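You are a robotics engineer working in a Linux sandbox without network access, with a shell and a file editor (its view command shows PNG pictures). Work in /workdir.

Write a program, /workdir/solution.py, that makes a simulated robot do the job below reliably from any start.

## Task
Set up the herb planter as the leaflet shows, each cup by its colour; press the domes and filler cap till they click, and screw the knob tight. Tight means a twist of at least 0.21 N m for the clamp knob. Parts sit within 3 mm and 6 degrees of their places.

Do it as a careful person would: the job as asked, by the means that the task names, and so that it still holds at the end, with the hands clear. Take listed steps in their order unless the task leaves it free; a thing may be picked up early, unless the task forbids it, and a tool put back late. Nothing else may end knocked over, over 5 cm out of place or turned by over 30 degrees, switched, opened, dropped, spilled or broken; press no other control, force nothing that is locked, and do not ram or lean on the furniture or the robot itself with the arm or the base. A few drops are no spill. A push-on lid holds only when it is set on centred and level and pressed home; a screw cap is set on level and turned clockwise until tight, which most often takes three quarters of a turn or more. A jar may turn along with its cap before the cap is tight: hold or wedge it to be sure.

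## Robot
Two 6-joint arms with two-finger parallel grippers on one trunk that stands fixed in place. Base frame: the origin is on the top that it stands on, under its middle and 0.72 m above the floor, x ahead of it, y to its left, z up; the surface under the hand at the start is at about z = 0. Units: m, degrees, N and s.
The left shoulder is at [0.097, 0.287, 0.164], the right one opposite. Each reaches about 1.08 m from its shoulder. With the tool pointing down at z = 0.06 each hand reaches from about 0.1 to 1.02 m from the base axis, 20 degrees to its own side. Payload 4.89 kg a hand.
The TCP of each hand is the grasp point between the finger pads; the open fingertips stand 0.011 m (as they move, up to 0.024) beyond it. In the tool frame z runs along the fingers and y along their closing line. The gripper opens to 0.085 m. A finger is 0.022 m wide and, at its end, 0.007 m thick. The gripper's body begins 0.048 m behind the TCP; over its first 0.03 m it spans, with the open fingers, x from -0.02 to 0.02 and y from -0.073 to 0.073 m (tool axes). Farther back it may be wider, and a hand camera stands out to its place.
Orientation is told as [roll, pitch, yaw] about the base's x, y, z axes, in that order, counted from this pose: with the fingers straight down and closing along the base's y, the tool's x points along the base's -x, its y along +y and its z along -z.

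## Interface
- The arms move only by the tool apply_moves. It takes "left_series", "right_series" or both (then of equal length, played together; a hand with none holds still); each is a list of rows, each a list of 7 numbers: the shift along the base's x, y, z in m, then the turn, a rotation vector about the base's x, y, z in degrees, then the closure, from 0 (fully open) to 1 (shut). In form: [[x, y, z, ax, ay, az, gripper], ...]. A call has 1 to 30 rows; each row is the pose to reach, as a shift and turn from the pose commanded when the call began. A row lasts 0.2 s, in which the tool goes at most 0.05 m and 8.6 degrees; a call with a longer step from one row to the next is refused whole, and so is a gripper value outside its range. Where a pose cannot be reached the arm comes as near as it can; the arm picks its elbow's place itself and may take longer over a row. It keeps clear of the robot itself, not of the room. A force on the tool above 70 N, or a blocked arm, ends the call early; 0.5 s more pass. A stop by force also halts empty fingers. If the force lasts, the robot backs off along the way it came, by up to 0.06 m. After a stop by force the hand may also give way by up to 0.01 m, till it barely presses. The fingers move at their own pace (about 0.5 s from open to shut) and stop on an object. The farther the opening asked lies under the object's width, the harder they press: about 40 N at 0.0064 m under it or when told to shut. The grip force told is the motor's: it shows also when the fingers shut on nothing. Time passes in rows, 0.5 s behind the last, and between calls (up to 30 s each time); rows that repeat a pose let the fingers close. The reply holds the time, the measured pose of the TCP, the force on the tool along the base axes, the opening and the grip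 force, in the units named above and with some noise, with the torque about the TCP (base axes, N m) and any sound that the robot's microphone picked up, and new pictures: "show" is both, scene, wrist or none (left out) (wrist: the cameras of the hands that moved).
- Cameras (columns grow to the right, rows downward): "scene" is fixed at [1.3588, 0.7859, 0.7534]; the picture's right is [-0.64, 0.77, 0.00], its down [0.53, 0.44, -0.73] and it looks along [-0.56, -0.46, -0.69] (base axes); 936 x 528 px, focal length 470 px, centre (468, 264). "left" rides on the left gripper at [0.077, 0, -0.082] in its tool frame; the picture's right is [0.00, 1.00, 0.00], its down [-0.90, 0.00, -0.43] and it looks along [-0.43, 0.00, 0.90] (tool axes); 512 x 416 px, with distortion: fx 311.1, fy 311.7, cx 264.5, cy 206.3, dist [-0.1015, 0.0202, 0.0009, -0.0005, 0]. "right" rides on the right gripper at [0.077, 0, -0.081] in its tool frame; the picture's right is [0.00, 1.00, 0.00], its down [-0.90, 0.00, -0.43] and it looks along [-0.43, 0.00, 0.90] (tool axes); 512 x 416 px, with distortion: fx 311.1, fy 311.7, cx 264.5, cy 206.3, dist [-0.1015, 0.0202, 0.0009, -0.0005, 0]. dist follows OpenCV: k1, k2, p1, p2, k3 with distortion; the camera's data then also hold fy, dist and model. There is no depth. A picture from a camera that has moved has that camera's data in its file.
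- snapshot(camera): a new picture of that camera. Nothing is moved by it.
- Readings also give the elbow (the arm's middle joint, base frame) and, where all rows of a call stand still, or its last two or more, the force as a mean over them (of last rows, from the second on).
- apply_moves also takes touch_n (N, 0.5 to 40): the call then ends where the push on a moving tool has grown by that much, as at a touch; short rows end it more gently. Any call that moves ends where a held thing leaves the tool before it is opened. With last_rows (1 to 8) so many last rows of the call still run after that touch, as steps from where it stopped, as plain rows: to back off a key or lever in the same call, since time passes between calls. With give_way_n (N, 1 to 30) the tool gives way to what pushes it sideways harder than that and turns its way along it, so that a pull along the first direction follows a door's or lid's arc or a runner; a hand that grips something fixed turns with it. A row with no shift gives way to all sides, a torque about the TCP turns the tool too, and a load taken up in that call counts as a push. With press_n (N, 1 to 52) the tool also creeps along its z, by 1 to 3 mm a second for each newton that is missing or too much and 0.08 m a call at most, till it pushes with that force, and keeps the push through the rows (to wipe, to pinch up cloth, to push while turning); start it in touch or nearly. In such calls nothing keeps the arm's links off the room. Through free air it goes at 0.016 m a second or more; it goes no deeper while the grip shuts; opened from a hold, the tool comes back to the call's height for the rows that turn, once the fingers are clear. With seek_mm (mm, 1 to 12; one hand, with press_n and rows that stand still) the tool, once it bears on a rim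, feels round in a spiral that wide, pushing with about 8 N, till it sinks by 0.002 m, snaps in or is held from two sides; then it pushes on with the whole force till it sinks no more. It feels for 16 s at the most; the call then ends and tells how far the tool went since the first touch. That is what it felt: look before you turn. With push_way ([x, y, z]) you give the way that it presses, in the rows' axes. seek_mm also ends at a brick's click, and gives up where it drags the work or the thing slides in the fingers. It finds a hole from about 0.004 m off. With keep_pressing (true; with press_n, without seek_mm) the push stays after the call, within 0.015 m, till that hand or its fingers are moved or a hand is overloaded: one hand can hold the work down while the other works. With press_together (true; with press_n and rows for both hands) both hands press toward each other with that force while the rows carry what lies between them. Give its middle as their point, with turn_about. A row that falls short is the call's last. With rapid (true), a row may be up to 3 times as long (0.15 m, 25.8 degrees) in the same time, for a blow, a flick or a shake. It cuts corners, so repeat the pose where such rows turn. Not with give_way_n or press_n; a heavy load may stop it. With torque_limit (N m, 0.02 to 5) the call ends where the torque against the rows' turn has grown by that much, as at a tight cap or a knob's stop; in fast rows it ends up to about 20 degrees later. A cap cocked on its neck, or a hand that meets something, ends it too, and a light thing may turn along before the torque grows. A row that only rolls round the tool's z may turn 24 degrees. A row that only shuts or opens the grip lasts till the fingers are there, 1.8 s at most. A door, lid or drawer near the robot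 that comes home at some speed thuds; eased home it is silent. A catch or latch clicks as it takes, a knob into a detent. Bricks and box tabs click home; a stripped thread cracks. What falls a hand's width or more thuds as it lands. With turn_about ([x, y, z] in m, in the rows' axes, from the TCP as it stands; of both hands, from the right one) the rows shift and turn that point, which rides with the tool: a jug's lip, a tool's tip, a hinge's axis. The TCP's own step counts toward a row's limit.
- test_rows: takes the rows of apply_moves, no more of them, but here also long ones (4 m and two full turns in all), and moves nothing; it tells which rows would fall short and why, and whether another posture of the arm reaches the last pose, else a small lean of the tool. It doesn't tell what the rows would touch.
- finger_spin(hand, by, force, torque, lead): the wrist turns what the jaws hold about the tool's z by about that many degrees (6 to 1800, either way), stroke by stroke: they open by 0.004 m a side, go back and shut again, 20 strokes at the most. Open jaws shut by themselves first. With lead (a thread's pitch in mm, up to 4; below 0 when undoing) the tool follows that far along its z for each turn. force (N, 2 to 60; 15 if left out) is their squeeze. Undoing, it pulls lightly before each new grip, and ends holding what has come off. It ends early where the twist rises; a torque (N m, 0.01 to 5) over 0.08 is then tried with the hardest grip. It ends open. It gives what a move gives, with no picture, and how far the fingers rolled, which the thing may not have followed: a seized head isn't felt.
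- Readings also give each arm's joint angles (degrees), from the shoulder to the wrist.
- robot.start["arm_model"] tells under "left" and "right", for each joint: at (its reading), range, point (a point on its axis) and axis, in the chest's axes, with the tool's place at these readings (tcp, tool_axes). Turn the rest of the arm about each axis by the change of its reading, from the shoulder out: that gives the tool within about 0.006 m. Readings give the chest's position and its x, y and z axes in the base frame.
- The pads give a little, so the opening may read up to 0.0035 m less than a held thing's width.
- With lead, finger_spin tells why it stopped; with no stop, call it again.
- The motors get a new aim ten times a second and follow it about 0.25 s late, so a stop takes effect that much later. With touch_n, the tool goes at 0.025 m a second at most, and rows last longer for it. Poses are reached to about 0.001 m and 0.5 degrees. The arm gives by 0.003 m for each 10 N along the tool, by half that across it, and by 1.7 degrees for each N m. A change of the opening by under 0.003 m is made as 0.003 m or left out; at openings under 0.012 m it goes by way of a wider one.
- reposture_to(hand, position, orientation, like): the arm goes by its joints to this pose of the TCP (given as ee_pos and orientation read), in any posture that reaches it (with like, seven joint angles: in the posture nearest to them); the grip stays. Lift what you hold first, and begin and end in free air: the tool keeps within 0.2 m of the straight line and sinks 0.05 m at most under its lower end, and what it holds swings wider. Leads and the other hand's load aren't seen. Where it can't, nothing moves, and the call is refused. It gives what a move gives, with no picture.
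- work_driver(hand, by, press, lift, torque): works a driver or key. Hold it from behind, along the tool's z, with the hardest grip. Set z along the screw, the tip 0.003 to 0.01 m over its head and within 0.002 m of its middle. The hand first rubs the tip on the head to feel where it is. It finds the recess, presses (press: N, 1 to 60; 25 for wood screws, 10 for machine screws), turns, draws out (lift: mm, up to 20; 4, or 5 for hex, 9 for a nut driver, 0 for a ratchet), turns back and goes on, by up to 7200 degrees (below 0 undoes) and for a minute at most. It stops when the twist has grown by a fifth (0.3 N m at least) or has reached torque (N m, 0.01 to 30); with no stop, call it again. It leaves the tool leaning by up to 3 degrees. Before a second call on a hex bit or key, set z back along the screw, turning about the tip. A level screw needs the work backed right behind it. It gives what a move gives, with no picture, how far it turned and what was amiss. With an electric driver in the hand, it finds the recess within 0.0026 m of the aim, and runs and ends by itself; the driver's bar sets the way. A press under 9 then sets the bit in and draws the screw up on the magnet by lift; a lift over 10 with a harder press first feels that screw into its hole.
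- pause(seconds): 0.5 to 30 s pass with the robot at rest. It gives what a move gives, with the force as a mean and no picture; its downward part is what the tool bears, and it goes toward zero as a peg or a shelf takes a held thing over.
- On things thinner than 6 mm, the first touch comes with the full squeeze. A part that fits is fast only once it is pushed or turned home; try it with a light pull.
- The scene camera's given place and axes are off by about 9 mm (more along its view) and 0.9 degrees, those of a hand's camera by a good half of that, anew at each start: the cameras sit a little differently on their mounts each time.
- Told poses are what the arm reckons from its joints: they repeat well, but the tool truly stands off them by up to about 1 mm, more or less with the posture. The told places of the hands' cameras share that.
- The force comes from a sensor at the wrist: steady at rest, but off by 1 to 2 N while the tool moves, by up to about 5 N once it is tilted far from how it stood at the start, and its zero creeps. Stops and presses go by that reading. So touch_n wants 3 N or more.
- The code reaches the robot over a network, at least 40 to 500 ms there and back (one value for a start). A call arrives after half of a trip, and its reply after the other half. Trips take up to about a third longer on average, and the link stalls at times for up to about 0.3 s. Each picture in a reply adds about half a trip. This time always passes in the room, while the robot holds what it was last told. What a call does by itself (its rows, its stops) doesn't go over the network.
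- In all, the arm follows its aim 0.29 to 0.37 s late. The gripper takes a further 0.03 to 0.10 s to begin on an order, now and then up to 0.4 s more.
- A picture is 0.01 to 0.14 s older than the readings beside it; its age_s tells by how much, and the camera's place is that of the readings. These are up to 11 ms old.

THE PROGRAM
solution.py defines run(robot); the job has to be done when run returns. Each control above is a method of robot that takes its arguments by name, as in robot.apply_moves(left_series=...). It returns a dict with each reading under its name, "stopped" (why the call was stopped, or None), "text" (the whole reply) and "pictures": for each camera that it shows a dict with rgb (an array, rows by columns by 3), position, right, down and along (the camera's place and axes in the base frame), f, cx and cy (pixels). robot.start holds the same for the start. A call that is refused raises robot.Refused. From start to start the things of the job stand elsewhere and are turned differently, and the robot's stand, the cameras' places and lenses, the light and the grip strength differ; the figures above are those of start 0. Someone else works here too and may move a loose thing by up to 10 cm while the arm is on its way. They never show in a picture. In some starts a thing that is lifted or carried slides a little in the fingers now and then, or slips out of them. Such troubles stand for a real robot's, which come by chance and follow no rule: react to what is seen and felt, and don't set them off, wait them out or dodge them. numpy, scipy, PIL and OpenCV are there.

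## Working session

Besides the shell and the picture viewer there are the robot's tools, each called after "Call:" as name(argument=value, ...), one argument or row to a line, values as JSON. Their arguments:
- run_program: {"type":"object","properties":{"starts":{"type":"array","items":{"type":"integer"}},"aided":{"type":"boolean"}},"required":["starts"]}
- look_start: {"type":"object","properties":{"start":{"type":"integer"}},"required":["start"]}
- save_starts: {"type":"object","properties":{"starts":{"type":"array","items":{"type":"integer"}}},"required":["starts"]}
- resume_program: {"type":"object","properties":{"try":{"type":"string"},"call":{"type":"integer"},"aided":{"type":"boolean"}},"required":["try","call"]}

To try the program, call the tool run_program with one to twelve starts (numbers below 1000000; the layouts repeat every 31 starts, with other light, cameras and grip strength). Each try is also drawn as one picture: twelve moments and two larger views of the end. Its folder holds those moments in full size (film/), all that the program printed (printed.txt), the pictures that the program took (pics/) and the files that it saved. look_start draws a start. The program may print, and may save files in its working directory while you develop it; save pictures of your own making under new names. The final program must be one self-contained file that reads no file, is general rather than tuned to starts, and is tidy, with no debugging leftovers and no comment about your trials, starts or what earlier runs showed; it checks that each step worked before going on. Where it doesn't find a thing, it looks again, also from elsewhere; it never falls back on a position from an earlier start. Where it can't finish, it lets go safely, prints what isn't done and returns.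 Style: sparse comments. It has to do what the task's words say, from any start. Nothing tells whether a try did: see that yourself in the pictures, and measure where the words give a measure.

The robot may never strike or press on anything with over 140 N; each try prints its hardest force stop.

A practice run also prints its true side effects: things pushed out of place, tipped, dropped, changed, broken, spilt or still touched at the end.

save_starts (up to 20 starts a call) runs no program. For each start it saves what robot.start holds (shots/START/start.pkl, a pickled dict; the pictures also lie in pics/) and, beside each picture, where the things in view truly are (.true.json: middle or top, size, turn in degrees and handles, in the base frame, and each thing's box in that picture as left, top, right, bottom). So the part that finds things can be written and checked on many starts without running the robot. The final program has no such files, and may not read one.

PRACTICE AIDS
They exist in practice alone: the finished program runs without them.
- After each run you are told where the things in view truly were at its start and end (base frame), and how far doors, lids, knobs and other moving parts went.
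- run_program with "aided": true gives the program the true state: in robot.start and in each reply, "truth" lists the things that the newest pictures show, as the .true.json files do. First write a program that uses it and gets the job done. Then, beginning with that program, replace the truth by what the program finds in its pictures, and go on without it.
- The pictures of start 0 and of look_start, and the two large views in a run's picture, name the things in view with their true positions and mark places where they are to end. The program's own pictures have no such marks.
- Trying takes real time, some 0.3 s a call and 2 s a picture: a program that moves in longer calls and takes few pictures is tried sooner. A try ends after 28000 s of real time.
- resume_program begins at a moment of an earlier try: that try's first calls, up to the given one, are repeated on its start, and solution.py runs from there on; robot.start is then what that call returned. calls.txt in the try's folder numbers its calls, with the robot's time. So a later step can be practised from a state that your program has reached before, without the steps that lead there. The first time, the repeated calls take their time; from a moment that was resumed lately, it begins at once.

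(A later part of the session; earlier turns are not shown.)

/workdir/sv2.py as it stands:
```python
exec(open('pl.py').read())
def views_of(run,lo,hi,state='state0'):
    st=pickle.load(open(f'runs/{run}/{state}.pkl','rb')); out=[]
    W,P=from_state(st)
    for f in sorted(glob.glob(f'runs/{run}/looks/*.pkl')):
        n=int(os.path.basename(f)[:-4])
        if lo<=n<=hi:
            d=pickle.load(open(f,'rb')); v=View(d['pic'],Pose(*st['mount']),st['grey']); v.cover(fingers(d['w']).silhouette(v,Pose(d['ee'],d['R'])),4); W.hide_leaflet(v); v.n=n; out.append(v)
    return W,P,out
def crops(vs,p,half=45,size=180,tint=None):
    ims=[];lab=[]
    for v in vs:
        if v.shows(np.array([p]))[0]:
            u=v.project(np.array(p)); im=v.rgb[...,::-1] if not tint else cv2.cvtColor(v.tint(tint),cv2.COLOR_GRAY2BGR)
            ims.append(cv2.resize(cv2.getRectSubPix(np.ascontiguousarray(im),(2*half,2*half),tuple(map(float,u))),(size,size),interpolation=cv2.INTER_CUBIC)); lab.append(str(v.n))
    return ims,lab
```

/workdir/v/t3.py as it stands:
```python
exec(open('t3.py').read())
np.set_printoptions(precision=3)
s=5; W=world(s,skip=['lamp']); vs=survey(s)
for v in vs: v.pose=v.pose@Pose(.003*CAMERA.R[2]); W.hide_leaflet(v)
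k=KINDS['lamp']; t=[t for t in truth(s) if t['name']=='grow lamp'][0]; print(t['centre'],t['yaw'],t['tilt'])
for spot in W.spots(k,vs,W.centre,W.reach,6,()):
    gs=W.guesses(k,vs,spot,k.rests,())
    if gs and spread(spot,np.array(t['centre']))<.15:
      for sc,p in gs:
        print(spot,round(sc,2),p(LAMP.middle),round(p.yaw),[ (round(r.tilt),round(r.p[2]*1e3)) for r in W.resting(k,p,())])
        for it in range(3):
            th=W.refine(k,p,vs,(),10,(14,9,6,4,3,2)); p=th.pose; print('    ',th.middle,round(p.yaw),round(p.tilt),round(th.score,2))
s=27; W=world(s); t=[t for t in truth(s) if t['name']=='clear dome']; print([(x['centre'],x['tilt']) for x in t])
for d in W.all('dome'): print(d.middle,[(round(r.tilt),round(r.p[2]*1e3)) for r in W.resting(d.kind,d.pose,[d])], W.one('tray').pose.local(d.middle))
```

```bash
cd /workdir && cat src/c_parts.py src/d_fit.py src/e_arm.py src/f_see.py
```

```text
# ---------------------------------------------------------------- the kit (mm; origin under each part)

PUMP_SEAT = (-28, 18, 5)
SOCKET, POST_HOLDER = (0, 87, 20), (88, -26.5, 8)
DECK_SEAT, DECK_THICK = 72, 5
STICK_HOLE, FILLER_HOLE = (-34, -44), (34, -38)
CUP_HOLES = {"blue": (-88, 32), "orange": (88, 32), "yellow": (88, -32), "purple": (-88, -32)}


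def bracket(side):
    outline = [(11.7, 20.1), (26.1, 20.1), (26.1, -20.1), (11.7, -20.1),
               (11.7, -16.4), (22.4, -16.4), (22.4, 16.4), (11.7, 16.4)]
    return np.array([[PUMP_SEAT[0] + side * x, PUMP_SEAT[1] + y, 14.5] for x, y in outline]) * MM


def walls(thick, top):
    return [box(-130, 130, 70 - thick, 70, 0, top), box(-130, 130, -70, thick - 70, 0, top),
            box(130 - thick, 130, -70, 70, 0, top), box(-130, thick - 130, -70, 70, 0, top)]


TANK = Shape([rounded(-130, 130, -70, 70, 0.3, 82, 4.4), box(-17, 17, 69, 104, 0, 60)],
             [rectangle(-10.3, 10.3, 76.7, 97.3, 60), bracket(-1), bracket(1)], mouth=(120, 60, 78))
DECK = Shape([box(-125.2, 125.2, -65, 65, 1, DECK_THICK), box(-5.5, 5.5, -19, 30, DECK_THICK, 29)],
             holes=[[circle(radius, z, *place, n=n) for z in (-0.2, DECK_THICK - 0.2)] for radius, place, n in
                    [(4.4, STICK_HOLE, 16), (10.7, FILLER_HOLE, 24), *[(16.8, p, 36) for p in CUP_HOLES.values()]]])
LAMP = Shape([box(-99, 99, -109.5, -63, 0.6, 18), box(-12, 12, -63, -17, 0.6, 17.6), square(17, 0.6, 17.6)],
             holes=[square(7.3, 0.6, 17.6)])
POST = Shape([square(10, 0, 170), square(7, 170, 184) + square(5.5, 184, 187)[1:],
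              [circle(radius, z, n=16) for radius, z in ((3.8, 187), (3.8, 198.3), (3.1, 199.8))]],
             [rectangle(-7, 7, -7, 7, 184)], step=1.5, most=14)
PUMP = Shape([rounded(-22, 22, -16, 16, 0, 34, 3.2), lathe((5.7, 34), (5.7, 58))], [circle(3.8, 58, n=12)], 2)
CUP = Shape([lathe((13, 0), (16.5, 40.3)), lathe((22, 40.3), (22, 49.5)), lathe((17.8, 49.5), (17.8, 56.4))],
            [circle(14.1, 56.4)])
PELLET = Shape([lathe((10.2, 0), (12.8, 61.8))], [circle(3.5, 61.8, n=12)], 2)
DOME = Shape([lathe((21.5, 0), (21.5, 24.5), (19.8, 29.9), (15.6, 33.8), (10.6, 35.3))], [circle(19.4, 0)], clear=True)
STICK = Shape([lathe((2.6, 0), (4, 4), (4, 49.7)), lathe((8.7, 49.7), (8.7, 65.7), (7.7, 66.7))], step=2)
CAP = Shape([lathe((8.2, 0), (10.2, 3), (10.7, 6), (10.7, 9.4)), lathe((13.9, 9.4), (13.9, 22.7), (12.7, 23.9))],
            step=2)
KNOB = Shape([lathe((14.4, 0), (15, 15.2), (12.1, 20))], [circle(12.1, 20)], 2)
TRAY = Shape([box(-135, 135, -150, 150, 0, 8), box(-125, 125, -58, -18, 8, 24), square(15, 8, 38, 33, 112)],
             [circle(11.4, 24, x, -38, n=16) for x in (-99, -33, 33, 99)], step=5)
STAND = Shape([box(-135, 135, -150, 150, 0, 8), square(20, 8, 38, *POST_HOLDER[:2])], step=5)
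LEAFLET = Shape([[rectangle(-211, 211, 0, 3, 0), rectangle(-211, 211, 140, 143, 267.5)], box(-211, 211, 3, 190, 0, 3)],
                step=7)
TANK_WALLS = Shape(walls(8, 72) + walls(3.8, 81) + [box(-130, 130, -70, 70, 0, 4), box(-17, 17, 69, 104, 0, 60),
                                                    box(-54, -2, -2, 38, 4, 14.4)], step=50)


def at(x, y, z):
    return Pose(np.array([x, y, z]) * MM)


class Kind:
    """A sort of thing.

    rests: the tilts it can lie in, the usual one first; period: its symmetry in degrees (0: round);
    grips: (point, width, bite, closing line or None for any across its axis), in mm;
    floor: the height at which it stands, if it always stands level."""

    def __init__(self, name, shape, tint, rests=(0,), period=0, count=1, grips=(), doubt=0.03, floor=None):
        self.name, self.shape, self.tint, self.period, self.count = name, shape, tint, period, count
        self.grips, self.doubt, self.body = grips, doubt, TANK_WALLS if shape is TANK else shape
        self.rests = [turn(rest if np.ndim(rest) else [0, rest, 0]) for rest in rests]
        self.spins = [about_z(spin) for spin in range(0, 360, period or 15)]
        self.floor, self.level, self.edge_tint = floor, floor is not None, None if tint == "metal" else tint

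    def lying(self, R, x, y, ground):
        """The pose in which the thing, turned by R, rests with its middle over x, y."""
        middle = R @ self.shape.middle
        return Pose([x - middle[0], y - middle[1], ground - (self.shape.corners @ R[2]).min()], R)

    def plain(self, pose):
        """The same pose with a round thing rolled so that its y is level."""
        return pose if self.period else Pose(pose.p, about_z(heading(pose.axis)) @ turn([0, pose.tilt, 0]))

    def nearest_rest(self, pose):
        """The number of the resting attitude that is nearest to a pose, and that attitude."""
        R = self.plain(pose).R
        ups = [(k, R @ spin @ rest[2]) for k, rest in enumerate(self.rests) for spin in self.spins]
        k, up = max(ups, key=lambda u: u[1][2])
        return k, align(up, Z) @ R


KINDS = {kind.name: kind for kind in [
    Kind("leaflet", LEAFLET, "white", period=360, floor=0), Kind("tank", TANK, "green", period=360, floor=0),
    Kind("tray", TRAY, "wood", period=360, floor=0), Kind("stand", STAND, "wood", period=360, floor=0),
    Kind("deck", DECK, "white", period=360, grips=[((0, 0, 18), 12, 10, X)]),
    Kind("lamp", LAMP, "black", period=360, grips=[((0, -47, 9.5), 24, 6, X)]),
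    Kind("post", POST, "metal", (0, 90), 90, grips=[((0, 0, 148), 20, 12, X), ((0, 0, 148), 20, 12, Y)]),
    *[Kind(colour, CUP, colour, (0, 77.5, 180), grips=[((0, 0, 46), 44, 4, None), ((0, 0, 28), 56.4, 6, Z)])
      for colour in CUP_HOLES],
    Kind("stick", STICK, "red", (84, 0, 180), grips=[((0, 0, 58), 17.4, 6, None), ((0, 0, 30), 8, 3, None)], doubt=0),
    Kind("cap", CAP, "teal", (0, 90, 180), grips=[((0, 0, 17.5), 27.8, 6, None), ((0, 0, 12), 24, 6, Z)]),
    Kind("knob", KNOB, "lime", (0, 90, 180), grips=[((0, 0, 11), 29.8, 5.5, None), ((0, 0, 10), 20, 6, Z)], doubt=0.1),
    Kind("pump", PUMP, "black", (0, 90, (90, 0, 0)), 180, grips=[((0, 0, 24), 44, 9, X), ((0, 0, 24), 32, 9, Y)]),
    Kind("pellet", PELLET, "brown", (0, 87.6, 180), count=4, grips=[((0, 0, 56), 25.2, 5, None)], doubt=0.06),
    Kind("dome", DOME, "glass", (0, 90, 180), count=4, grips=[((0, 0, 15), 42.8, 10, None)], doubt=0.12)]}
SEATED_DECK = Kind("deck", DECK, "white", period=360, floor=(DECK_SEAT + 1) * MM)


# ---------------------------------------------------------------- fitting shapes to pictures

def match_edges(view, shape, pose, reach, tint=None, blockers=(), focus=None):
    """Looks across each seen edge of the shape for the picture's edge, up to `reach` pixels off."""
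    eye = view.pose.p
    index, outline = shape.visible(pose.local(eye))
    points = pose(shape.points[index])
    uv = view.project(points)
    keep = view.shows(points)
    if focus is not None:
        keep &= np.linalg.norm(points - focus, axis=1) < 0.03
    for other, place in blockers:
        keep &= ~other.crossings(place.local(points), place.local(eye))[0]
    index, outline, points, uv = index[keep], outline[keep], points[keep], uv[keep]
    if not len(index):
        return None
    along = view.project(points + shape.tangents[index] @ pose.R.T * MM) - uv
    normal = along[:, ::-1] * [1, -1] / (np.linalg.norm(along, axis=1, keepdims=True) + 1e-9)
    outward = view.project(points + (shape.first + shape.second)[index] @ pose.R.T * MM) - uv
    normal *= np.where(np.sum(normal * outward, 1) < 0, -1, 1)[:, None]
    steps = np.arange(-reach - 2.5, reach + 2.6, 0.5)
    line = uv[:, None] + steps[None, :, None] * normal[:, None]
    side = normal[:, None, ::-1] * [0.8, -0.8]
    colour = sum(sample(view.smooth, line + k * side) for k in (-1, 0, 1)) / 3
    level = ndimage.uniform_filter1d(colour.mean(2), 15, axis=1)[:, 4:-4]
    strength = np.linalg.norm(colour[:, 6:-2] - colour[:, 2:-6], axis=2) / (level + 40)
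    left, mid, right = strength[:, :-2], strength[:, 1:-1], strength[:, 2:]
    worth = mid / (mid + 0.25) * ((mid >= left) & (mid > right) & (mid > 0.05))
    worth *= sample(view.clear, line[:, 5:-5])
    if tint is not None:
        drop = np.maximum(view.excess(tint, line[:, :-10], line[:, 10:]), 0)
        worth *= np.where(outline[:, None], 0.3 + 1.2 * drop, 0.7)
    offsets = steps[5:-5]
    best = np.argmax(worth * np.exp(-(offsets / reach) ** 2), 1)
    pick = np.arange(len(best)), best
    fine = 0.25 * (left - right)[pick] / np.minimum((left - 2 * mid + right)[pick], -1e-6)
    target = uv + normal * (offsets[best] + np.clip(fine, -0.25, 0.25))[:, None]
    return index, target, normal, worth[pick]


def edge_misses(view, shape, pose, match):
    index, target, normal, _ = match
    return np.sum((view.project(pose(shape.points[index])) - target) * normal, 1)


def solve(misses, weights, slack, pull, scale):
    """Robust Gauss-Newton step; `slack` is each unknown's prior spread about `pull`."""
    base = misses(np.zeros(len(slack)))
    jacobian = np.stack([(misses(d) - base) / 1e-5 for d in np.eye(len(slack)) * 1e-5], 1)
    prior, x = np.diag(1 / slack ** 2), np.zeros(len(slack))
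    for _ in range(5):
        w = weights / (1 + ((base + jacobian @ x) / scale) ** 2) ** 2 / scale ** 2 * 0.1
        x = np.linalg.solve(jacobian.T @ (jacobian * w[:, None]) + prior, prior @ pull - jacobian.T @ (w * base))
    return x


def fit(views, shape, start, slack, reaches=(9, 6, 4, 3, 2, 2), tint=None, blockers=(), axes=np.eye(3), pivot=None,
        focus=None):
    """Refines a pose; slack gives the play in mm and degrees along and about `axes`; only edges near `focus` count.

    Returns the pose and the share of the shape's edges that the pictures confirm."""
    pivot = start(shape.middle) if pivot is None else pivot
    frame = Pose(pivot, axes)
    slack = np.r_[np.array(slack[:3]) * MM, np.radians(slack[3:])] + 1e-7
    inner, x, matches = frame.inv @ start, np.zeros(6), []

    def placed(step):
        return frame.nudged(step) @ inner

    for reach in reaches:
        matches = [(v, match_edges(v, shape, placed(x), reach, tint, blockers, focus)) for v in views]
        matches = [(v, m) for v, m in matches if m]
        if not matches:
            return start, 0.0

        def misses(d):
            pose = placed(x + d)
            return np.concatenate([edge_misses(v, shape, pose, m) for v, m in matches])

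        x = x + solve(misses, np.concatenate([m[3] for _, m in matches]), slack, -x, 0.45 * reach)
    found = np.concatenate([m[3] for _, m in matches])
    good = np.exp(-misses(np.zeros(6)) ** 2 / 1.5) * np.minimum(1, found / 0.2)
    return placed(x), good.sum() / (len(good) + 10)


# ---------------------------------------------------------------- arm and gripper

FULL_OPENING = 0.0853
CAMERA = Pose([0.0772, -0.0008, -0.0818], np.array([[0, 1, 0], [-0.9027, 0, -0.4302], [-0.4302, 0, 0.9027]]).T)


def fingertip(width):
    """How far the fingertips stand beyond the TCP."""
    return np.interp(width, [0.02, 0.034, 0.047, 0.06, 0.072, 0.085], [24, 23.1, 21.5, 19, 15.8, 11.2]) * MM


def fingers(width):
    """What the hand's own camera sees of the gripper."""
    half, tip, solids = width / 2 / MM, fingertip(width) / MM - 1.5, [box(-16, 16, -38, 38, -70, -52)]
    for x, inner, outer, back, front in ((11, 0, 7, 38, 0), (9, 0, 13, 45, 8), (14, 0, 22, 50, 33),
                                         (16, 0, 32, 75, 46)):
        for low, high in ((half + inner, half + outer), (-half - outer, -half - inner)):
            solids.append(box(-x, x, low, high, tip - back, tip - front))
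    return Shape(solids, step=100)


def beads(a, b, radius, count):
    return [(*p, radius) for p in np.linspace(a, b, count)]


def gripper_balls(width):
    half, tip, balls = width / 2 / MM, fingertip(width) / MM, []
    for s in (-1, 1):
        for x in (-7.5, 0, 7.5):
            balls += beads((x, s * (half + 3.5), tip - 3.8), (x, s * (half + 3.5), tip - 31), 3.8, 5)
        balls += beads((0, s * (half + 5), tip - 15), (0, s * (half + 5), tip - 35), 7.5, 3)
        for x in (-9, 9):
            balls += beads((x, s * (half + 8), tip - 46), (x, s * (half + 23), tip - 50), 11, 2)
            balls += beads((x, s * (half / 2 + 38), tip - 70), (x, s * 45, -88), 14, 2)
    balls += beads((0, 0, -86), (0, 0, -150), 39, 3) + [(77, 0, -93, 30), (50, 0, -108, 24)]
    return np.array(balls) * MM


class Kinematics:
    """Closed-form model of one arm; the right arm is the left one mirrored."""

    def __init__(self, start, side):
        model = start["arm_model"][side]
        points = np.array(model["point"] + [model["tcp"]])[[0, 1, 3, 4, 5, 6, 7]]
        self.sign = 1 if side == "left" else -1
        self.base = points[0] + start["chest position"] if "chest position" in start else points[0] + 0.164 * Z
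        self.limits = np.array(model["range"])[[0, 1, 3, 4, 5, 6]] + [[2, -2]]
        self.limits[2, 0] = 12
        self.shoulder, self.upper, self.fore, self.wrist, self.side, self.palm = 0.138, 0.425, 0.392, 0.1, 0.134, 0.242

    def plane(self, swing):
        zero = np.zeros_like(swing)
        return (np.stack([np.cos(swing), np.sin(swing), zero], -1),
                np.stack([-np.sin(swing), np.cos(swing), zero], -1) * self.sign)

    def forward(self, joints):
        """Tool places and axes, and balls that cover the links, for rows of joint angles."""
        q = np.radians(np.atleast_2d(joints))
        ahead, left = self.plane(-self.sign * q[:, 0])

        def leaning(angle):
            return np.sin(angle)[:, None] * ahead + np.cos(angle)[:, None] * Z

        pitch = q[:, 1] + q[:, 2] - q[:, 3] + np.pi / 2
        elbow = self.base + self.upper * leaning(q[:, 1])
        wrist = elbow + self.fore * leaning(q[:, 1] + q[:, 2])
        link, second = leaning(pitch), wrist - self.side * left
        z = np.sin(q[:, 4:5]) * leaning(pitch + np.pi / 2) - np.cos(q[:, 4:5]) * left
        spin = self.sign * q[:, 5:6]
        x = -np.cos(spin) * link + np.sin(spin) * np.cross(z, link)
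        third, neck = second + self.wrist * link, elbow - 0.09 * leaning(q[:, 1])
        parts = [(self.base - 0.158 * left, self.base - 0.11 * left, 0.057, 2),
                 (self.base - self.shoulder * left, neck - self.shoulder * left, 0.05, 12),
                 (neck - self.shoulder * left, elbow - self.shoulder * left, 0.069, 4),
                 (elbow - 0.15 * left, elbow - 0.02 * left, 0.06, 4), (elbow, wrist, 0.043, 11),
                 (wrist + 0.025 * left, second, 0.05, 5), (second - 0.03 * link, third, 0.05, 4),
                 (third - 0.03 * z, third + 0.02 * z, 0.05, 2), (third + 0.05 * z, third + 0.08 * z, 0.044, 2)]
        centres = np.concatenate([np.linspace(a, b, n, axis=1) for a, b, _, n in parts], 1)
        radii = np.concatenate([np.full(n, r) for _, _, r, n in parts])
        return third + self.palm * z, np.stack([x, np.cross(z, x), z], -1), centres, radii

    def inverse(self, p, R):
        """Joint angles for rows of tool places and axes; NaN where they are out of reach."""
        p, R = np.reshape(p, (-1, 3)), np.reshape(R, (-1, 3, 3))
        z = R[:, :, 2]
        third = p - self.palm * z - self.base
        with np.errstate(invalid="ignore"):
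            swing = np.arctan2(third[:, 1], third[:, 0]) + self.sign * np.arcsin(self.side / spread(third, 0))
            ahead, left = self.plane(swing)
            link = np.cross(z, left) * self.sign
            link /= np.linalg.norm(link, axis=1, keepdims=True)
            wrist = third - self.wrist * link
            out, up = np.sum(wrist * ahead, 1), wrist[:, 2]
            bend = np.arccos((out ** 2 + up ** 2 - self.upper ** 2 - self.fore ** 2) / (2 * self.upper * self.fore))
            lift = np.arctan2(out, up) - np.arctan2(self.fore * np.sin(bend), self.upper + self.fore * np.cos(bend))
            pitch = np.arctan2(np.sum(link * ahead, 1), link[:, 2])
            spin = np.arctan2(np.sum(R[:, :, 0] * np.cross(z, link), 1), -np.sum(R[:, :, 0] * link, 1))
            q = np.degrees(np.stack([-self.sign * swing, lift, bend, lift + bend - pitch + np.pi / 2,
                                     np.arccos(-np.sum(z * left, 1)), self.sign * spin], 1))
        q[:, 3] = (q[:, 3] + 76) % 360 - 76
        good = ((q >= self.limits[:, 0]) & (q <= self.limits[:, 1])).all(1) & (np.abs(q[:, 4] - 90) < 70)
        q[~good] = np.nan
        return q


class Hand:
    def __init__(self, robot, side):
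        self.robot, self.side, self.reading, self.closure = robot, side, robot.start, 0.0
        self.sounds = []
        self.arm = Kinematics(robot.start, side)

    def read(self, name):
        return np.array(self.reading[f"{self.side}_{name}"], float)

    @property
    def pose(self):
        return Pose(self.read("ee_pos"),
                    Rotation.from_euler("xyz", self.read("orientation"), degrees=True).as_matrix() @ DOWN)

    @property
    def joints(self):
        return self.read("joint angles")[[0, 1, 3, 4, 5, 6]]

    @property
    def width(self):
        return float(self.read("gripper_width"))

    @property
    def aperture(self):
        return (1 - self.closure) * FULL_OPENING

    @property
    def said(self):
        """The lines of the last reply that aren't readings."""
        return " ".join(line for line in self.reading["text"].splitlines()
                        if not line.startswith(("left", "right", "chest", "time_s")))

    @property
    def clicked(self):
        """Whether a click has been heard since `sounds` was cleared, and no pop after it."""
        return next((sound != "pop" for sound in self.sounds[::-1] if sound in ("snap", "click", "pop")), False)

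    def holds(self, width):
        return self.width > 0.55 * width and self.read("gripper_force") > 1

    def call(self, control, **options):
        self.reading = getattr(self.robot, control)(**options)
        self.sounds += re.findall(r"\w+", " ".join(re.findall(r"heard:(.*)", self.reading["text"])))
        return self.reading

    def follow(self, poses, **options):
        """Plays a list of closely spaced poses; returns why it was stopped, if it was."""
        origin, poses = self.pose, list(poses)
        while poses:
            rows = []
            while poses and len(rows) < 30:
                last = poses.pop(0)
                rows.append([*map(float, last.p - origin.p), *map(float, turn_of(last.R @ origin.R.T)), self.closure])
                if np.linalg.norm(rows[-1][3:6]) > 165:
                    break
            if self.call("apply_moves", **{f"{self.side}_series": rows}, show="none", **options)["stopped"]:
                return self.reading["stopped"]
            origin = last
        return None

    def aim_at(self, width):
        """Sets the opening that the fingers take with the next move."""
        self.closure = float(np.clip(1 - width / FULL_OPENING, 0, 1))

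    def open_to(self, width):
        self.aim_at(width)
        self.call("apply_moves", **{f"{self.side}_series": [[0.0] * 6 + [self.closure]]}, show="none")


def between(a, b, step=0.04):
    count = max(np.linalg.norm(b.p - a.p) / step, np.linalg.norm(turn_of(b.R @ a.R.T)) / 8, 1)
    return [a.toward(b, t) for t in np.linspace(0, 1, int(np.ceil(count)) + 1)[1:]]


# ---------------------------------------------------------------- camera calibration

def landmarks(view, sift):
    grey = cv2.cvtColor(view.rgb.astype(np.uint8), cv2.COLOR_RGB2GRAY)
    keys, codes = sift.detectAndCompute(grey, cv2.erode((view.clear * 255).astype(np.uint8), np.ones((13, 13))))
    if len(keys) < 2:
        return None
    return view.rays([k.pt for k in keys]) @ view.pose.R, codes


def calibrate(views):
    """The camera's true seat on the hand: the one under which rays to the same landmark meet."""
    sift = cv2.SIFT_create(700, 3, 0.012, 10, 1.6, True)
    seen = [(v.told, *m) for v in views for m in [landmarks(v, sift)] if m]
    pairs = [(i, j, seen[i][1][m.queryIdx], seen[j][1][m.trainIdx])
             for i in range(len(seen)) for j in range(i) if 0.03 < spread(seen[i][0].p, seen[j][0].p) < 0.5
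             for m, n in cv2.BFMatcher().knnMatch(seen[i][2], seen[j][2], k=2) if m.distance < 0.72 * n.distance]
    first, second, ray_a, ray_b = map(np.array, zip(*pairs))

    def misses(x):
        cameras = [told.nudged(x) for told, _, _ in seen]
        p, R = np.array([c.p for c in cameras]), np.array([c.R for c in cameras])
        a, b = np.einsum("nij,nj->ni", R[first], ray_a), np.einsum("nij,nj->ni", R[second], ray_b)
        across_a, across_b = np.cross(p[first] - p[second], a), np.cross(p[first] - p[second], b)
        return views[0].focal[0] * np.sum(across_a * b, 1) / np.sqrt(np.sum(across_a ** 2 + across_b ** 2, 1))

    x, slack = np.zeros(6), np.r_[[6 * MM] * 3, np.radians([0.7] * 3)]
    for scale in (6, 4, 2.5, 1.5, 1, 0.7, 0.5):
        x = x + solve(lambda d: misses(x + d), np.ones(len(first)), slack, -x, scale)
    return Pose().nudged(x)


def table_grey(views):
    pixels = np.vstack([v.smooth[v.clear > 0][::23] for v in views]) + 4
    features = np.c_[np.log(pixels[:, [0, 2]] / pixels[:, 1:2]), np.log(pixels[:, 1])]
    mode = np.array([-0.04, -0.03, 4.7])
    for width in (0.15, 0.1, 0.07, 0.05, 0.04, 0.04):
        weights = np.exp(-0.5 * np.sum(((features - mode) / [width, width, 6 * width]) ** 2, 1))
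        mode = weights @ features / weights.sum()
    return np.exp([mode[0], 0, mode[1]] + mode[2])
```

```bash
cd /workdir && cat src/a_geo.py src/b_shape.py; cat devrun.py; cat pl.py; cat sub.py
```

```text
"""Assembles the herb planter: pump, deck, cups, pellets, domes, stick, cap, post, lamp, knob."""
import contextlib
import heapq
import itertools
import re

import cv2
import numpy as np
from scipy import ndimage
from scipy.optimize import linprog
from scipy.spatial import ConvexHull
from scipy.spatial.transform import Rotation

MM = 0.001
X, Y, Z = np.eye(3)
DOWN = np.diag([-1.0, 1.0, -1.0])

# Hue and its half-width, then the ranges of saturation and log brightness, all relative to the table's grey.
TINTS = {"blue": (-133, 20, 0.14, 9, -9, 9), "purple": (-80, 28, 0.11, 9, -9, 9), "yellow": (47, 16, 0.28, 9, -9, 9),
         "orange": (16, 10, 0.32, 9, -9, 9), "red": (0, 8, 0.2, 9, -1.3, 9), "teal": (180, 22, 0.1, 9, -9, 9),
         "lime": (120, 22, 0.17, 9, -1.1, 9), "green": (115, 36, 0.05, 0.21, -9, 9),
         "brown": (19, 10, 0.11, 0.33, -9, -0.25), "wood": (33, 13, 0.11, 0.28, -0.8, 9)}


# ---------------------------------------------------------------- geometry

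def unit(v):
    v = np.asarray(v, float)
    return v / (np.linalg.norm(v) + 1e-12)


def turn(vector):
    return Rotation.from_rotvec(vector, degrees=True).as_matrix()


def turn_of(matrix):
    return Rotation.from_matrix(matrix).as_rotvec(degrees=True)


def about_z(degrees):
    return turn([0, 0, degrees])


def angle_between(a, b):
    return np.degrees(np.arccos(np.clip(unit(a) @ unit(b), -1, 1)))


def align(a, b):
    """The shortest rotation that takes direction a to b."""
    axis = np.cross(a, b)
    if np.linalg.norm(axis) < 1e-9:
        axis = np.cross(a, [0.36, 0.48, 0.8])
    return turn(unit(axis) * angle_between(a, b))


def heading(v):
    return np.degrees(np.arctan2(v[1], v[0]))


def wrap(degrees, period=360):
    return (degrees + period / 2) % period - period / 2


def spread(a, b):
    return np.linalg.norm((np.asarray(a) - b)[..., :2], axis=-1)


class Pose:
    def __init__(self, p=(0, 0, 0), R=np.eye(3)):
        self.p, self.R = np.array(p, float), np.array(R, float)

    def __matmul__(self, other):
        return Pose(self.R @ other.p + self.p, self.R @ other.R)

    def __call__(self, points):
        return np.asarray(points, float) @ self.R.T + self.p

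    def local(self, points):
        return (np.asarray(points, float) - self.p) @ self.R

    def shifted(self, d):
        return Pose(self.p + d, self.R)

    def nudged(self, step):
        return self @ Pose(step[:3], Rotation.from_rotvec(step[3:]).as_matrix())

    def toward(self, other, t):
        return Pose(self.p + t * (other.p - self.p), turn(t * turn_of(other.R @ self.R.T)) @ self.R)

    @property
    def inv(self):
        return Pose(-self.R.T @ self.p, self.R.T)

    @property
    def axis(self):
        return self.R[:, 2]

    @property
    def yaw(self):
        return heading(self.R[:, 0])

    @property
    def tilt(self):
        return angle_between(self.axis, Z)


class View:
    """A picture with its camera; `mount` corrects the camera's told pose, `grey` is the table's colour."""

    def __init__(self, picture, mount=None, grey=None):
        u, _, vt = np.linalg.svd(np.array([picture["right"], picture["down"], picture["along"]], float).T)
        self.told = Pose(picture["position"], u @ vt)
        self.pose, self.grey, self.tints = self.told @ (mount or Pose()), grey, {}
        self.focal = np.array([picture["f"], picture.get("fy", picture["f"])], float)
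        self.centre = np.array([picture["cx"], picture["cy"]], float)
        self.dist = np.array(picture.get("dist", np.zeros(5)), float)
        self.rgb = np.ascontiguousarray(np.asarray(picture["rgb"], np.uint8)[..., :3])
        self.smooth = cv2.GaussianBlur(self.rgb.astype(np.float32), (0, 0), 0.6)
        self.clear = np.pad(np.ones(np.array(self.rgb.shape[:2]) - 4, np.uint8), 2)

    def cover(self, mask, margin):
        self.clear[cv2.dilate(mask.astype(np.uint8), np.ones((2 * margin + 1,) * 2)) > 0] = 0

    def tint(self, name):
        """How well each pixel has the named colour, from 0 to 255."""
        if not self.tints:
            self.tints = tints(self.smooth, self.grey)
        return self.tints[name]

    def excess(self, name, inside, outside):
        """How much more of a colour some pixels have than others, from -1 to 1; glass is cooler or brighter."""
        def more(tint):
            return sample(self.tint(tint), inside) / 255 - sample(self.tint(tint), outside) / 255

        return np.clip(10 * np.maximum(more("cool"), more("light")), -1, 1) if name == "glass" else more(name)

    def shows(self, points):
        return (sample(self.clear, self.project(points)) > 0) & (self.pose.local(points)[..., 2] > 0.03)

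    def pixels(self, local):
        depth = np.maximum(local[..., 2], 1e-3)
        x, y = local[..., 0] / depth, local[..., 1] / depth
        k1, k2, p1, p2, k3 = self.dist
        r = np.minimum(x * x + y * y, 3.0)
        gain = 1 + r * (k1 + r * (k2 + r * k3))
        uv = np.stack([x * gain + 2 * p1 * x * y + p2 * (r + 2 * x * x),
                       y * gain + p1 * (r + 2 * y * y) + 2 * p2 * x * y], -1)
        return np.clip(uv * self.focal + self.centre, -3000, 3000)

    def project(self, points):
        return self.pixels(self.pose.local(points))

    def rays(self, uv):
        uv = np.asarray(uv, float)
        matrix = np.diag([*self.focal, 1.0])
        matrix[:2, 2] = self.centre
        flat = cv2.undistortPointsIter(uv.reshape(-1, 1, 2), matrix, self.dist, None, None, (3, 20, 1e-7))
        flat = flat.reshape(-1, 2)
        return (np.c_[flat, np.ones(len(flat))] @ self.pose.R.T).reshape(uv.shape[:-1] + (3,))


def sample(image, uv):
    flat = np.asarray(uv, np.float32).reshape(-1, 2)
    n = len(flat)
    grid = np.zeros((n // 1024 + 1, 1024, 2), np.float32)
    grid.reshape(-1, 2)[:n] = flat
    out = cv2.remap(image, grid, None, cv2.INTER_LINEAR, borderValue=0)
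    return out.reshape((-1,) + image.shape[2:])[:n].reshape(np.shape(uv)[:-1] + image.shape[2:])


def band(values, low, high, soft):
    return np.clip(np.minimum(values - low, high - values) / soft + 0.5, 0, 1)


def tints(rgb, grey):
    r, g, b = np.moveaxis((rgb + 4) / np.float32(grey), -1, 0)
    total = r + g + b
    x, y = (r - (g + b) / 2) / total, 0.866 * (g - b) / total
    hue, strength, light = np.degrees(np.arctan2(y, x)), np.hypot(x, y), np.log(total / 3)
    maps = {name: band(np.abs(wrap(hue - middle)), -99, half, 0.6 * half) * band(strength, low, high, 0.3 * low + 0.02)
            * band(light, dim, bright, 0.25) for name, (middle, half, low, high, dim, bright) in TINTS.items()}
    maps["table"] = band(strength, -1, 0.035, 0.02) * band(light, -0.55, 0.35, 0.2)
    maps["black"] = band(strength, -1, 0.12, 0.05) * band(light, -9, -0.5, 0.3)
    maps["white"] = band(strength, -1, 0.09, 0.04) * band(light, 0.3, 9, 0.2)
    maps["metal"] = band(strength, -1, 0.14, 0.05) * band(x, 0.02, 1, 0.02) * band(light, -0.3, 9, 0.3)
    maps["glass"] = band(strength, -1, 0.09, 0.04) * band(y, -0.03, 0.032, 0.015) * np.maximum(
        band(x - 0.03 * light, -1, -0.02, 0.02) * band(light, -0.15, 9, 0.2), 0.8 * band(light, 0.25, 9, 0.25))
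    maps["cool"], maps["light"] = np.clip((0.24 - x) / 0.4, 0, 1), np.clip(light / 4 + 0.6, 0, 1)
    maps["brown"] *= band(light + 0.07 * (hue - 21), -9, -0.3, 0.3)
    return {name: np.uint8(255 * m) for name, m in maps.items()}


# ---------------------------------------------------------------- shapes (mm)

def rectangle(x0, x1, y0, y1, z):
    return np.array([[x0, y0, z], [x1, y0, z], [x1, y1, z], [x0, y1, z]], float) * MM


def circle(radius, z, x=0.0, y=0.0, n=36):
    a = np.arange(n) * 2 * np.pi / n
    return np.c_[x + radius * np.cos(a), y + radius * np.sin(a), np.full(n, z)] * MM


def box(x0, x1, y0, y1, z0, z1):
    return [rectangle(x0, x1, y0, y1, z0), rectangle(x0, x1, y0, y1, z1)]


def rounded(x0, x1, y0, y1, z0, z1, r):
    rings = []
    for z, out in ((z0, 0.02), (z0 + 0.3 * r, 0.7), (z0 + r, 1), (z1 - r, 1), (z1 - 0.3 * r, 0.7), (z1, 0.02)):
        a = np.radians(np.add.outer([180, 270, 0, 90], [0, 45, 90]).ravel())
        centres = np.repeat(rectangle(x0 + r, x1 - r, y0 + r, y1 - r, z), 3, 0)
        rings.append(centres + np.c_[np.cos(a), np.sin(a), 0 * a] * r * out * MM)
    return rings


def square(half, z0, z1, x=0.0, y=0.0):
    return box(x - half, x + half, y - half, y + half, z0, z1)


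def lathe(*profile, x=0.0, y=0.0):
    return [circle(radius, z, x, y) for radius, z in profile]


class Shape:
    """Convex solids, each a stack of rings, with points along their edges (at `most` so many on one edge).

    marks: outlines on upward faces, or seen through a clear shape; holes: lower and upper rings of through holes;
    mouth: the half-widths and height of an opening through which the inside is seen."""

    def __init__(self, solids, marks=(), step=3.0, most=999, holes=(), mouth=None, clear=False):
        self.solids, self.mouth, self.clear, self.planes, edges = solids, mouth, clear, [], []
        for rings in solids:
            walls = []
            for low, high in zip(rings, rings[1:]):
                n = np.cross(np.roll(low, -1, 0) - low, high - low)
                walls.append(n / np.linalg.norm(n, axis=1, keepdims=True))
                edges += zip(low, high, walls[-1], np.roll(walls[-1], 1, 0))
            faces = [np.tile(-Z, (len(rings[0]), 1))] + walls + [np.tile(Z, (len(rings[0]), 1))]
            for ring, below, above in zip(rings, faces, faces[1:]):
                edges += zip(ring, np.roll(ring, -1, 0), below, above)
            bevels = [unit(a + b) for _, _, a, b in edges[-12:]] if len(rings[0]) == 4 else []
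            normals = np.vstack(walls + bevels + [-Z, Z])
            self.planes.append((normals, (np.vstack(rings) @ normals.T).max(0)))
        solid_edges = len(edges)
        for ring, normal in [(ring, Z) for ring in marks] + [(ring, 0 * Z) for hole in holes for ring in hole]:
            edges += [(a, b, normal, normal) for a, b in zip(ring, np.roll(ring, -1, 0))]
        start, end, first, second = map(np.array, zip(*edges))
        counts = self.counts(np.minimum(np.linalg.norm(end - start, axis=1) / (step * MM), most))
        owner = np.repeat(np.arange(len(edges)), counts)
        along = np.concatenate([(np.arange(c) + 0.5) / c for c in counts])
        self.tangents = (end - start)[owner]
        self.points = start[owner] + self.tangents * along[:, None]
        self.tangents /= np.linalg.norm(self.tangents, axis=1, keepdims=True)
        self.first, self.second = first[owner], second[owner]
        self.holes, self.rims = holes and Shape(holes), np.flatnonzero(~self.first.any(1))
        self.sharp = (np.sum(self.first * self.second, 1) < 0.5) | (owner >= solid_edges)
        self.outward = (self.first + self.second)[owner < solid_edges]
        self.outward /= np.linalg.norm(self.outward, axis=1, keepdims=True)
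        self.corners = np.vstack([np.vstack(rings) for rings in solids])
        self.middle = (self.corners.min(0) + self.corners.max(0)) / 2
        self.centre = np.average([np.vstack(rings).mean(0) for rings in solids], 0,
                                 [ConvexHull(np.vstack(rings)).volume for rings in solids])
        self.outline = self.points[np.random.default_rng(0).permutation(len(self.points))[:70]]
        self.size = np.ptp(self.corners, axis=0).max()
        self.radius = np.linalg.norm(self.corners - self.middle, axis=1).max()

    @staticmethod
    def counts(lengths):
        return np.maximum(1, np.round(lengths)).astype(int)

    def distance(self, points):
        """How far points lie outside the solids (a lower bound; negative inside)."""
        return np.min([(points @ normals.T - offsets).max(-1) for normals, offsets in self.planes], 0)

    def probes(self, depth, count=110):
        """Points a little inside and a little outside the edges."""
        edge = self.points[:len(self.outward)]
        inside, outside = edge - depth * self.outward, edge + 1.6 * depth * self.outward
        outside = outside[self.distance(outside) > 0.5 * depth]
        return [p[np.random.default_rng(0).permutation(len(p))[:count]] for p in (inside, outside)]

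    def crossings(self, points, eye):
        """Whether the line of sight meets the shape before, and behind, each point."""
        d = eye - points
        d /= np.linalg.norm(d, axis=1, keepdims=True)
        before, behind = np.zeros((2, len(points)), bool)
        for normals, offsets in self.planes:
            rate = d @ normals.T
            rate[np.abs(rate) < 1e-9] = 1e-9
            t = (offsets - 0.25 * MM - points @ normals.T) / rate
            enter, leave = np.where(rate < 0, t, -9).max(1), np.where(rate > 0, t, 9).min(1)
            before |= leave > np.maximum(enter, 0)
            behind |= leave > enter
        return before, behind

    def visible(self, eye):
        """Indices of the edge points seen from eye, and which of them lie on the outline."""
        d = eye - self.points
        a, b = np.sum(d * self.first, 1) > 0, np.sum(d * self.second, 1) > 0
        index = np.flatnonzero((a ^ b) | (a & b & self.sharp))
        hidden, backed = self.crossings(self.points[index], eye)
        if self.mouth is not None:
            limit, points = np.array(self.mouth) * MM, self.points[index]
            through = points + d[index] * ((limit[2] - points[:, 2]) / d[index, 2])[:, None]
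            hidden &= ~((np.abs(points) < limit).all(1) & (np.abs(through) < limit)[:, :2].all(1))
        index, outline = index[~hidden], ((a ^ b)[index] & ~backed)[~hidden]
        through = self.rims
        if self.holes:
            rims = self.points[through]
            across = 1.96 * (self.holes.middle[2] - rims[:, 2]) / d[through, 2]
            through = through[self.holes.distance(rims + d[through] * across[:, None]) < 0]
        elif self.clear:
            through = np.arange(len(self.outward), len(self.points))
            through = through[np.sum(d[through] * np.cross(self.tangents[through], Z), 1) * d[through, 2] < 0]
        return np.r_[index, through], np.r_[outline, through < 0]

    def silhouette(self, view, pose, scale=1.0, origin=(0, 0), size=None):
        mask = np.zeros(size or view.clear.shape, np.uint8)
        for rings in self.solids:
            uv = (view.project(pose(np.vstack(rings))) - origin) * scale
            cv2.fillConvexPoly(mask, cv2.convexHull(np.round(uv * 16).astype(np.int32)), 1, shift=4)
        return mask > 0


import os, pickle, sys, time, traceback
np.set_printoptions(precision=1, suppress=True, linewidth=200)
JOB, LOG = None, open("log.txt", "a")
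class Counted:
    def __init__(self, robot, n=0): self._r, self.n, self.t, self.last = robot, n, 0, None
    def __getattr__(self, name):
        f = getattr(self._r, name)
        if name in ("start", "Refused") or not callable(f): return f
        def g(**k):
            r = f(**k); self.n += 1; self.t = r.get("time_s", self.t)
            if name == "snapshot": self.last = r["pictures"][k["camera"]]
            if name == "snapshot" and JOB:
                os.makedirs("looks", exist_ok=True)
                pickle.dump(dict(pic=self.last, ee=JOB.hand.pose.p, R=JOB.hand.pose.R, w=JOB.hand.width, state=state(JOB)), open(f"looks/{self.n:03d}.pkl", "wb"))
            heard = [l for l in r.get("text", "").splitlines() if l.startswith("heard")]
            if heard: note(*heard)
            return r
        return g
def note(*a):
    print(f"{JOB.robot.n} {JOB.robot.t:.0f}s" if JOB else "", *a, flush=True, file=LOG)
def pr(p): return p and (p.p, p.R)
def state(j):
    return dict(n=j.robot.n, mount=pr(j.mount), grey=j.grey, edges=j.world.edges, leaf=pr(j.leaflet_place), closure=j.hand.closure,
                things=[(t.name, t.pose.p, t.pose.R, t.score, t.home) for t in j.world.things], held=j.held and (j.world.things.index(j.held[0]), pr(j.held[1])))
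def restore(j, s):
    j.mount, j.grey, j.world.edges, j.leaflet_place, j.hand.closure = Pose(*s["mount"]), s["grey"], s["edges"], s["leaf"] and Pose(*s["leaf"]), s["closure"]
    j.world.things = []
    for n, p, R, sc, home in s["things"]:
        t = Thing(SEATED_DECK if n == "deck" and home else KINDS[n], Pose(p, turn(turn_of(R))), sc); t.home = home; j.world.things.append(t)
real_run, real_init, real_do, real_survey = run, Job.__init__, Job.do, Job.survey
RESUME = None
ONLY = None
def run(robot):
    global RESUME
    if robot.start.get("time_s", 0) > 1:
        RESUME = pickle.load(open(open("/workdir/resume.txt").read().strip(), "rb"))
        robot.start.setdefault("arm_model", pickle.load(open("/workdir/arm_model.pkl", "rb")))
    def init(self, r):
        global JOB
        real_init(self, r); JOB = self
    def do(self, seat, early=False):
        k = SEATS.index(seat)
        if RESUME and k < RESUME["k"] or ONLY and k not in ONLY: return True
        pickle.dump(dict(state(self), k=k), open(f"state{k}{'e' * early}.pkl", "wb")); note("==== STEP", 15.5 if early else k, seat.part, f"cpu {time.process_time():.0f}")
        return real_do(self, seat, early)
    Job.__init__, Job.do = init, do
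    if RESUME: Job.survey = lambda self: restore(self, RESUME)
    try:
        real_run(Counted(robot, RESUME["n"] if RESUME else 0))
    except Exception:
        traceback.print_exc(file=LOG); print("CRASH")
    note("END", f"cpu {time.process_time():.0f}")
exec(open('t3.py').read())
import time
np.set_printoptions(precision=0,suppress=True)
ARM=Kinematics(raw(5)['start'],'left')
def from_state(st):
    W=World(BASE); W.edges=st['edges']
    for n,p,R,sc,home in st['things']:
        t=Thing(SEATED_DECK if n=='deck' and home else KINDS[n],Pose(p,turn(turn_of(R))),sc); t.home=home; W.things.append(t)
    return W,Planner(W,ARM)
def at_look(run,n):
    d=pickle.load(open(f'runs/{run}/looks/{n:03d}.pkl','rb')); W,P=from_state(d['state']); h=d['state']['held']
    return W,P,Pose(d['ee'],d['R']),d['w'],h and (W.things[h[0]],Pose(*h[1]))
def why(P,T,width,skip=()):
    q=P.arm.inverse(T.p,T.R)
    if np.isnan(q[0,0]): return 'IK'
    b=gripper_balls(width); _,_,l,r=P.arm.forward(q); c=np.vstack([T(b[:,:3]),l[0]]); r=np.r_[b[:,3],r+.004]; out=[]
    for t in P.world.things+[None]:
        if t in skip: continue
        d=(t.kind.body.distance(t.pose.local(c)) if t else c[:,2])-r; k=d.argmin()
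        out.append((round(float(d[k])*1e3,1),t.name if t else 'table',f'g{k}' if k<len(b) else f'l{k-len(b)}'))
    return sorted(out)[:3],q[0]
def sub(f,a,b,n=1):
    f={'a':'src/a_geo.py','b':'src/b_shape.py','c':'src/c_parts.py','d':'src/d_fit.py','e':'src/e_arm.py','f':'src/f_see.py','g':'src/g_find.py','h':'src/h_plan.py','i':'src/i_job.py'}.get(f,f)
    s=open(f).read(); assert s.count(a)>=1,(f,a); assert n==0 or s.count(a)==1,('many',f,a); open(f,'w').write(s.replace(a,b))
def swap(f,name,new):
    """replace the def `name` (method or function) by the text new"""
    import re
    f={'a':'src/a_geo.py','b':'src/b_shape.py','c':'src/c_parts.py','d':'src/d_fit.py','e':'src/e_arm.py','f':'src/f_see.py','g':'src/g_find.py','h':'src/h_plan.py','i':'src/i_job.py'}.get(f,f)
    L=open(f).read().split('\n'); idx=[i for i,l in enumerate(L) if re.match(r'( {4})?def '+name+r'\(',l)]; assert len(idx)==1,(name,idx)
    i=idx[0]; ind=len(L[i])-len(L[i].lstrip()); j=i+1
    while j<len(L) and (not L[j].strip() or len(L[j])-len(L[j].lstrip())>ind): j+=1
    while not L[j-1].strip(): j-=1
    new=new.strip('\n').split('\n') if new.strip() else []
    if not new:
        while j<len(L) and not L[j].strip(): j+=1
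    open(f,'w').write('\n'.join(L[:i]+new+L[j:]))
```

```bash
cd /workdir && cat v/t43.py; grep -n -A40 "STEP 14" runs/017_start126/log.txt | cut -c1-170 | head -70; cat t3.py | head -30
```

```text
exec(open('sv2.py').read())
W,P,T,w,h=at_look('017_start126',400 if os.path.exists('runs/017_start126/looks/400.pkl') else min((int(os.path.basename(f)[:3]) for f in glob.glob('runs/017_start126/looks/*')),key=lambda n:abs(n-400)))
st=W.one('stick'); seat=SEATS[14]; goal=P.goal(seat); print(goal.p*1e3, W.one('leaflet').pose.p*1e3, W.one('leaflet').pose.yaw)
p,R,points,widths,cost=holds(st.kind); pitch=degrees_of(-R[:,2,2])
for want in (52.5,45,37.5):
    k=[k for k in np.flatnonzero((abs(pitch-want)<1)&(cost==0))]
    seen=set()
    for kk in k:
        hold=Pose(p[kk],R[kk]).inv
        key=tuple(np.round(hold.axis,1))
        if key in seen: continue
        seen.add(key); print(want,key)
        res=[]
        for sp in st.kind.spins:
            tool=goal@Pose(R=sp)@hold.inv
            r=[why(P,tool.shifted(Z*(seat.drop+rise)),widths[kk]+.01,[st]) for rise in (.003,seat.depth,seat.depth+HOVER)]
            res.append('IK' if 'IK' in r else min(x[0][0] for x in r))
        print('  ',[r for r in res if r!='IK'])
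205:370 719s ==== STEP 14 stick cpu 56
206-372 724s sight stick [-0.4  0.5  0. ] tilt 94 score 0.85
207-374 728s sight stick [-0.4  0.3  0.1] tilt 94 score 0.86
208-377 735s grip stick tilt 3 direct False w 18.1/17.4 [-0.4 -0.2  0.3] [1.5 0.  1.1] 29.9
209-378 737s resting [152]
210-380 743s hold stick [-0.4 -0.6 -0.2] -0.0 0.77 [-0.7 -0.6 -0. ] 0.1 0.77
211-382 747s stopped touch
212-382 747s aside stick [768.1 329.8   3.6] tilt 84 tool 14 [ 0.  -0.4  0.1]
213-386 754s sight stick [ 0.8 -0.2 -0.2] tilt 84 score 0.88
214-388 759s sight stick [0.2 0.2 0. ] tilt 84 score 0.86
215-391 768s grip stick tilt 24 direct False w 17.7/17.4 [0.  0.  0.1] [1.1 1.  0.6] 29.7
216-392 770s resting [152]
217-394 772s hold stick [-0.4  0.1 -0.7] -0.5 0.72 [-0.4  0.  -1.3] -0.8 0.77
218-396 777s stopped touch
219-396 777s aside stick [768.1 329.8   3.6] tilt 84 tool 24 [-0.4 -0.6  0.2]
220-400 783s sight stick [-0.3  0.5 -0.3] tilt 84 score 0.88
221-402 788s sight stick [0.1 0.2 0. ] tilt 84 score 0.84
222-405 797s grip stick tilt 24 direct False w 18.1/17.4 [ 0.4 -0.5  0.4] [0.8 1.2 0.6] 29.8
223-406 799s resting [152]
224-408 801s hold stick [-0.3  0.1 -0.5] -0.4 0.66 [-0.4  0.2 -1.2] -0.8 0.76
225-410 806s stopped touch
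226-410 806s aside stick [768.1 329.8   3.6] tilt 84 tool 24 [ 0.7 -0.2  0.2]
227-414 812s sight stick [-0.5 -0.2 -0.2] tilt 84 score 0.88
228-416 817s sight stick [0.2 0.1 0. ] tilt 84 score 0.87
229-419 826s grip stick tilt 24 direct False w 18.1/17.4 [0.2 0.1 0.5] [0.6 0.5 0.8] 30.1
230-420 828s resting [152]
231-422 830s hold stick [-0.7  0.1 -0.7] -0.4 0.74 [-0.6  0.1 -1.1] -0.4 0.77
232-424 835s stopped touch
233-424 835s aside stick [768.1 329.8   3.6] tilt 84 tool 24 [0.3 0.2 0.7]
234-428 842s sight stick [ 0.3 -1.  -0.6] tilt 84 score 0.87
235-430 847s sight stick [0.2 0.2 0.1] tilt 84 score 0.84
236-433 856s grip stick tilt 24 direct False w 17.7/17.4 [-0.6  0.1  0.5] [0.8 1.1 1.4] 29.6
237-434 858s resting [152]
238-436 860s hold stick [-0.2 -0.  -0.4] -0.3 0.76 [ 0.1 -0.  -0.8] -0.4 0.77
239-438 865s stopped touch
240-438 865s aside stick [768.1 329.8   3.6] tilt 84 tool 24 [ 0.2 -0.1 -0. ]
241-442 871s sight stick [ 0.1  2.7 -0.1] tilt 84 score 0.88
242-444 876s sight stick [ 0.   0.2 -0. ] tilt 84 score 0.84
243-447 885s grip stick tilt 24 direct False w 17.3/17.4 [0.  0.3 0. ] [1.3 0.4 0.4] 30.2
244-448 887s resting [152]
245-450 889s hold stick [-0.3  0.1 -0.6] -0.4 0.71 [-0.3  0.1 -1.3] -0.8 0.78
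--
284:521 1032s ==== STEP 14 stick cpu 115
285-523 1036s sight stick [-0.   0.  -0.1] tilt 84 score 0.89
286-525 1040s sight stick [0. 0. 0.] tilt 84 score 0.87
287-528 1050s grip stick tilt 24 direct False w 17.3/17.4 [-0.3 -0.6 -0.1] [0.6 0.6 0.2] 30.0
288-529 1051s resting [152]
289-531 1054s hold stick [-0.2  0.  -0.3] -0.2 0.62 [-0.6  0.  -1.4] -1.1 0.79
290-533 1058s stopped touch
291-533 1058s aside stick [768.1 329.8   3.6] tilt 84 tool 24 [-0.3 -0.1 -0.2]
292-537 1065s sight stick [-0.  -0.3  0.2] tilt 84 score 0.88
293-539 1070s sight stick [0.2 0.2 0. ] tilt 84 score 0.85
294-542 1079s grip stick tilt 24 direct False w 17.3/17.4 [0.3 0.5 0.1] [0.7 0.2 0.5] 29.4
295-543 1081s resting [152]
296-545 1083s hold stick [-0.4  0.  -0.4] -0.2 0.63 [-0.6 -0.1 -1.4] -0.9 0.78
297-547 1088s stopped touch
298-547 1088s aside stick [768.1 329.8   3.6] tilt 84 tool 24 [-0.6 -0.2  0.1]
299-551 1094s sight stick [-0.1 -0.3 -0.2] tilt 84 score 0.88
300-553 1099s sight stick [0.1 0.2 0. ] tilt 84 score 0.85
301-556 1109s grip stick tilt 24 direct False w 17.3/17.4 [ 0.4 -0.6  0.1] [ 1.  -0.1  0.2] 29.6
302-557 1110s resting [152]
303-559 1113s hold stick [-0.4  0.2 -0.5] -0.3 0.65 [-0.6  0.3 -1.1] -0.8 0.78
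304-561 1117s stopped touch
305-561 1117s aside stick [768.1 329.8   3.6] tilt 84 tool 24 [-0.3 -0.2  0.3]
306-565 1124s sight stick [-0.2 -0.4 -0.4] tilt 84 score 0.87
307-567 1129s sight stick [0.1 0.2 0. ] tilt 84 score 0.84
308-571 1139s grip stick tilt 24 direct False w 17.3/17.4 [ 0.4  0.6 -0.1] [0.5 0.3 0.3] 29.6
309-572 1141s resting [152]
310-574 1143s hold stick [-0.3  0.1 -0.3] -0.1 0.55 [-0.7  0.2 -1.5] -1.1 0.78
311-576 1148s stopped touch
exec(open('dev.py').read())
BASE=np.array([.06,.42,.164])
def world(s,skip=()):
    W=World(BASE); th,W.edges=pickle.load(open(f'v/world{s}.pkl','rb')); W.things=[Thing(KINDS[n],Pose(p,R),sc) for n,p,R,sc in th if n not in skip]; return W
def tiles(W,vs,t,n=3,size=200):
    out=[]
    for v in W.best_views(vs,t.kind,t.pose,[t])[:n]: out.append(draw(v,[(t.shape,t.pose)],size=size,pad=25))
    return out+[np.zeros((size,size,3),np.uint8)]*(n-len(out))
def why(P,T,width,skip=()):
    q=P.arm.inverse(T.p,T.R)
    if np.isnan(q[0,0]): return 'IK'
    b=gripper_balls(width); _,_,l,r=P.arm.forward(q); c=np.vstack([T(b[:,:3]),l[0]]); r=np.r_[b[:,3],r+.004]; best=(9,)
    for t in P.world.things+[None]:
        if t in skip: continue
        d=(t.kind.body.distance(t.pose.local(c)) if t else c[:,2])-r; k=d.argmin()
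        best=min(best,(round(float(d[k])*1e3,1),t.name if t else 'table',f'g{k}' if k<len(b) else f'l{k-len(b)}'))
    return best
```

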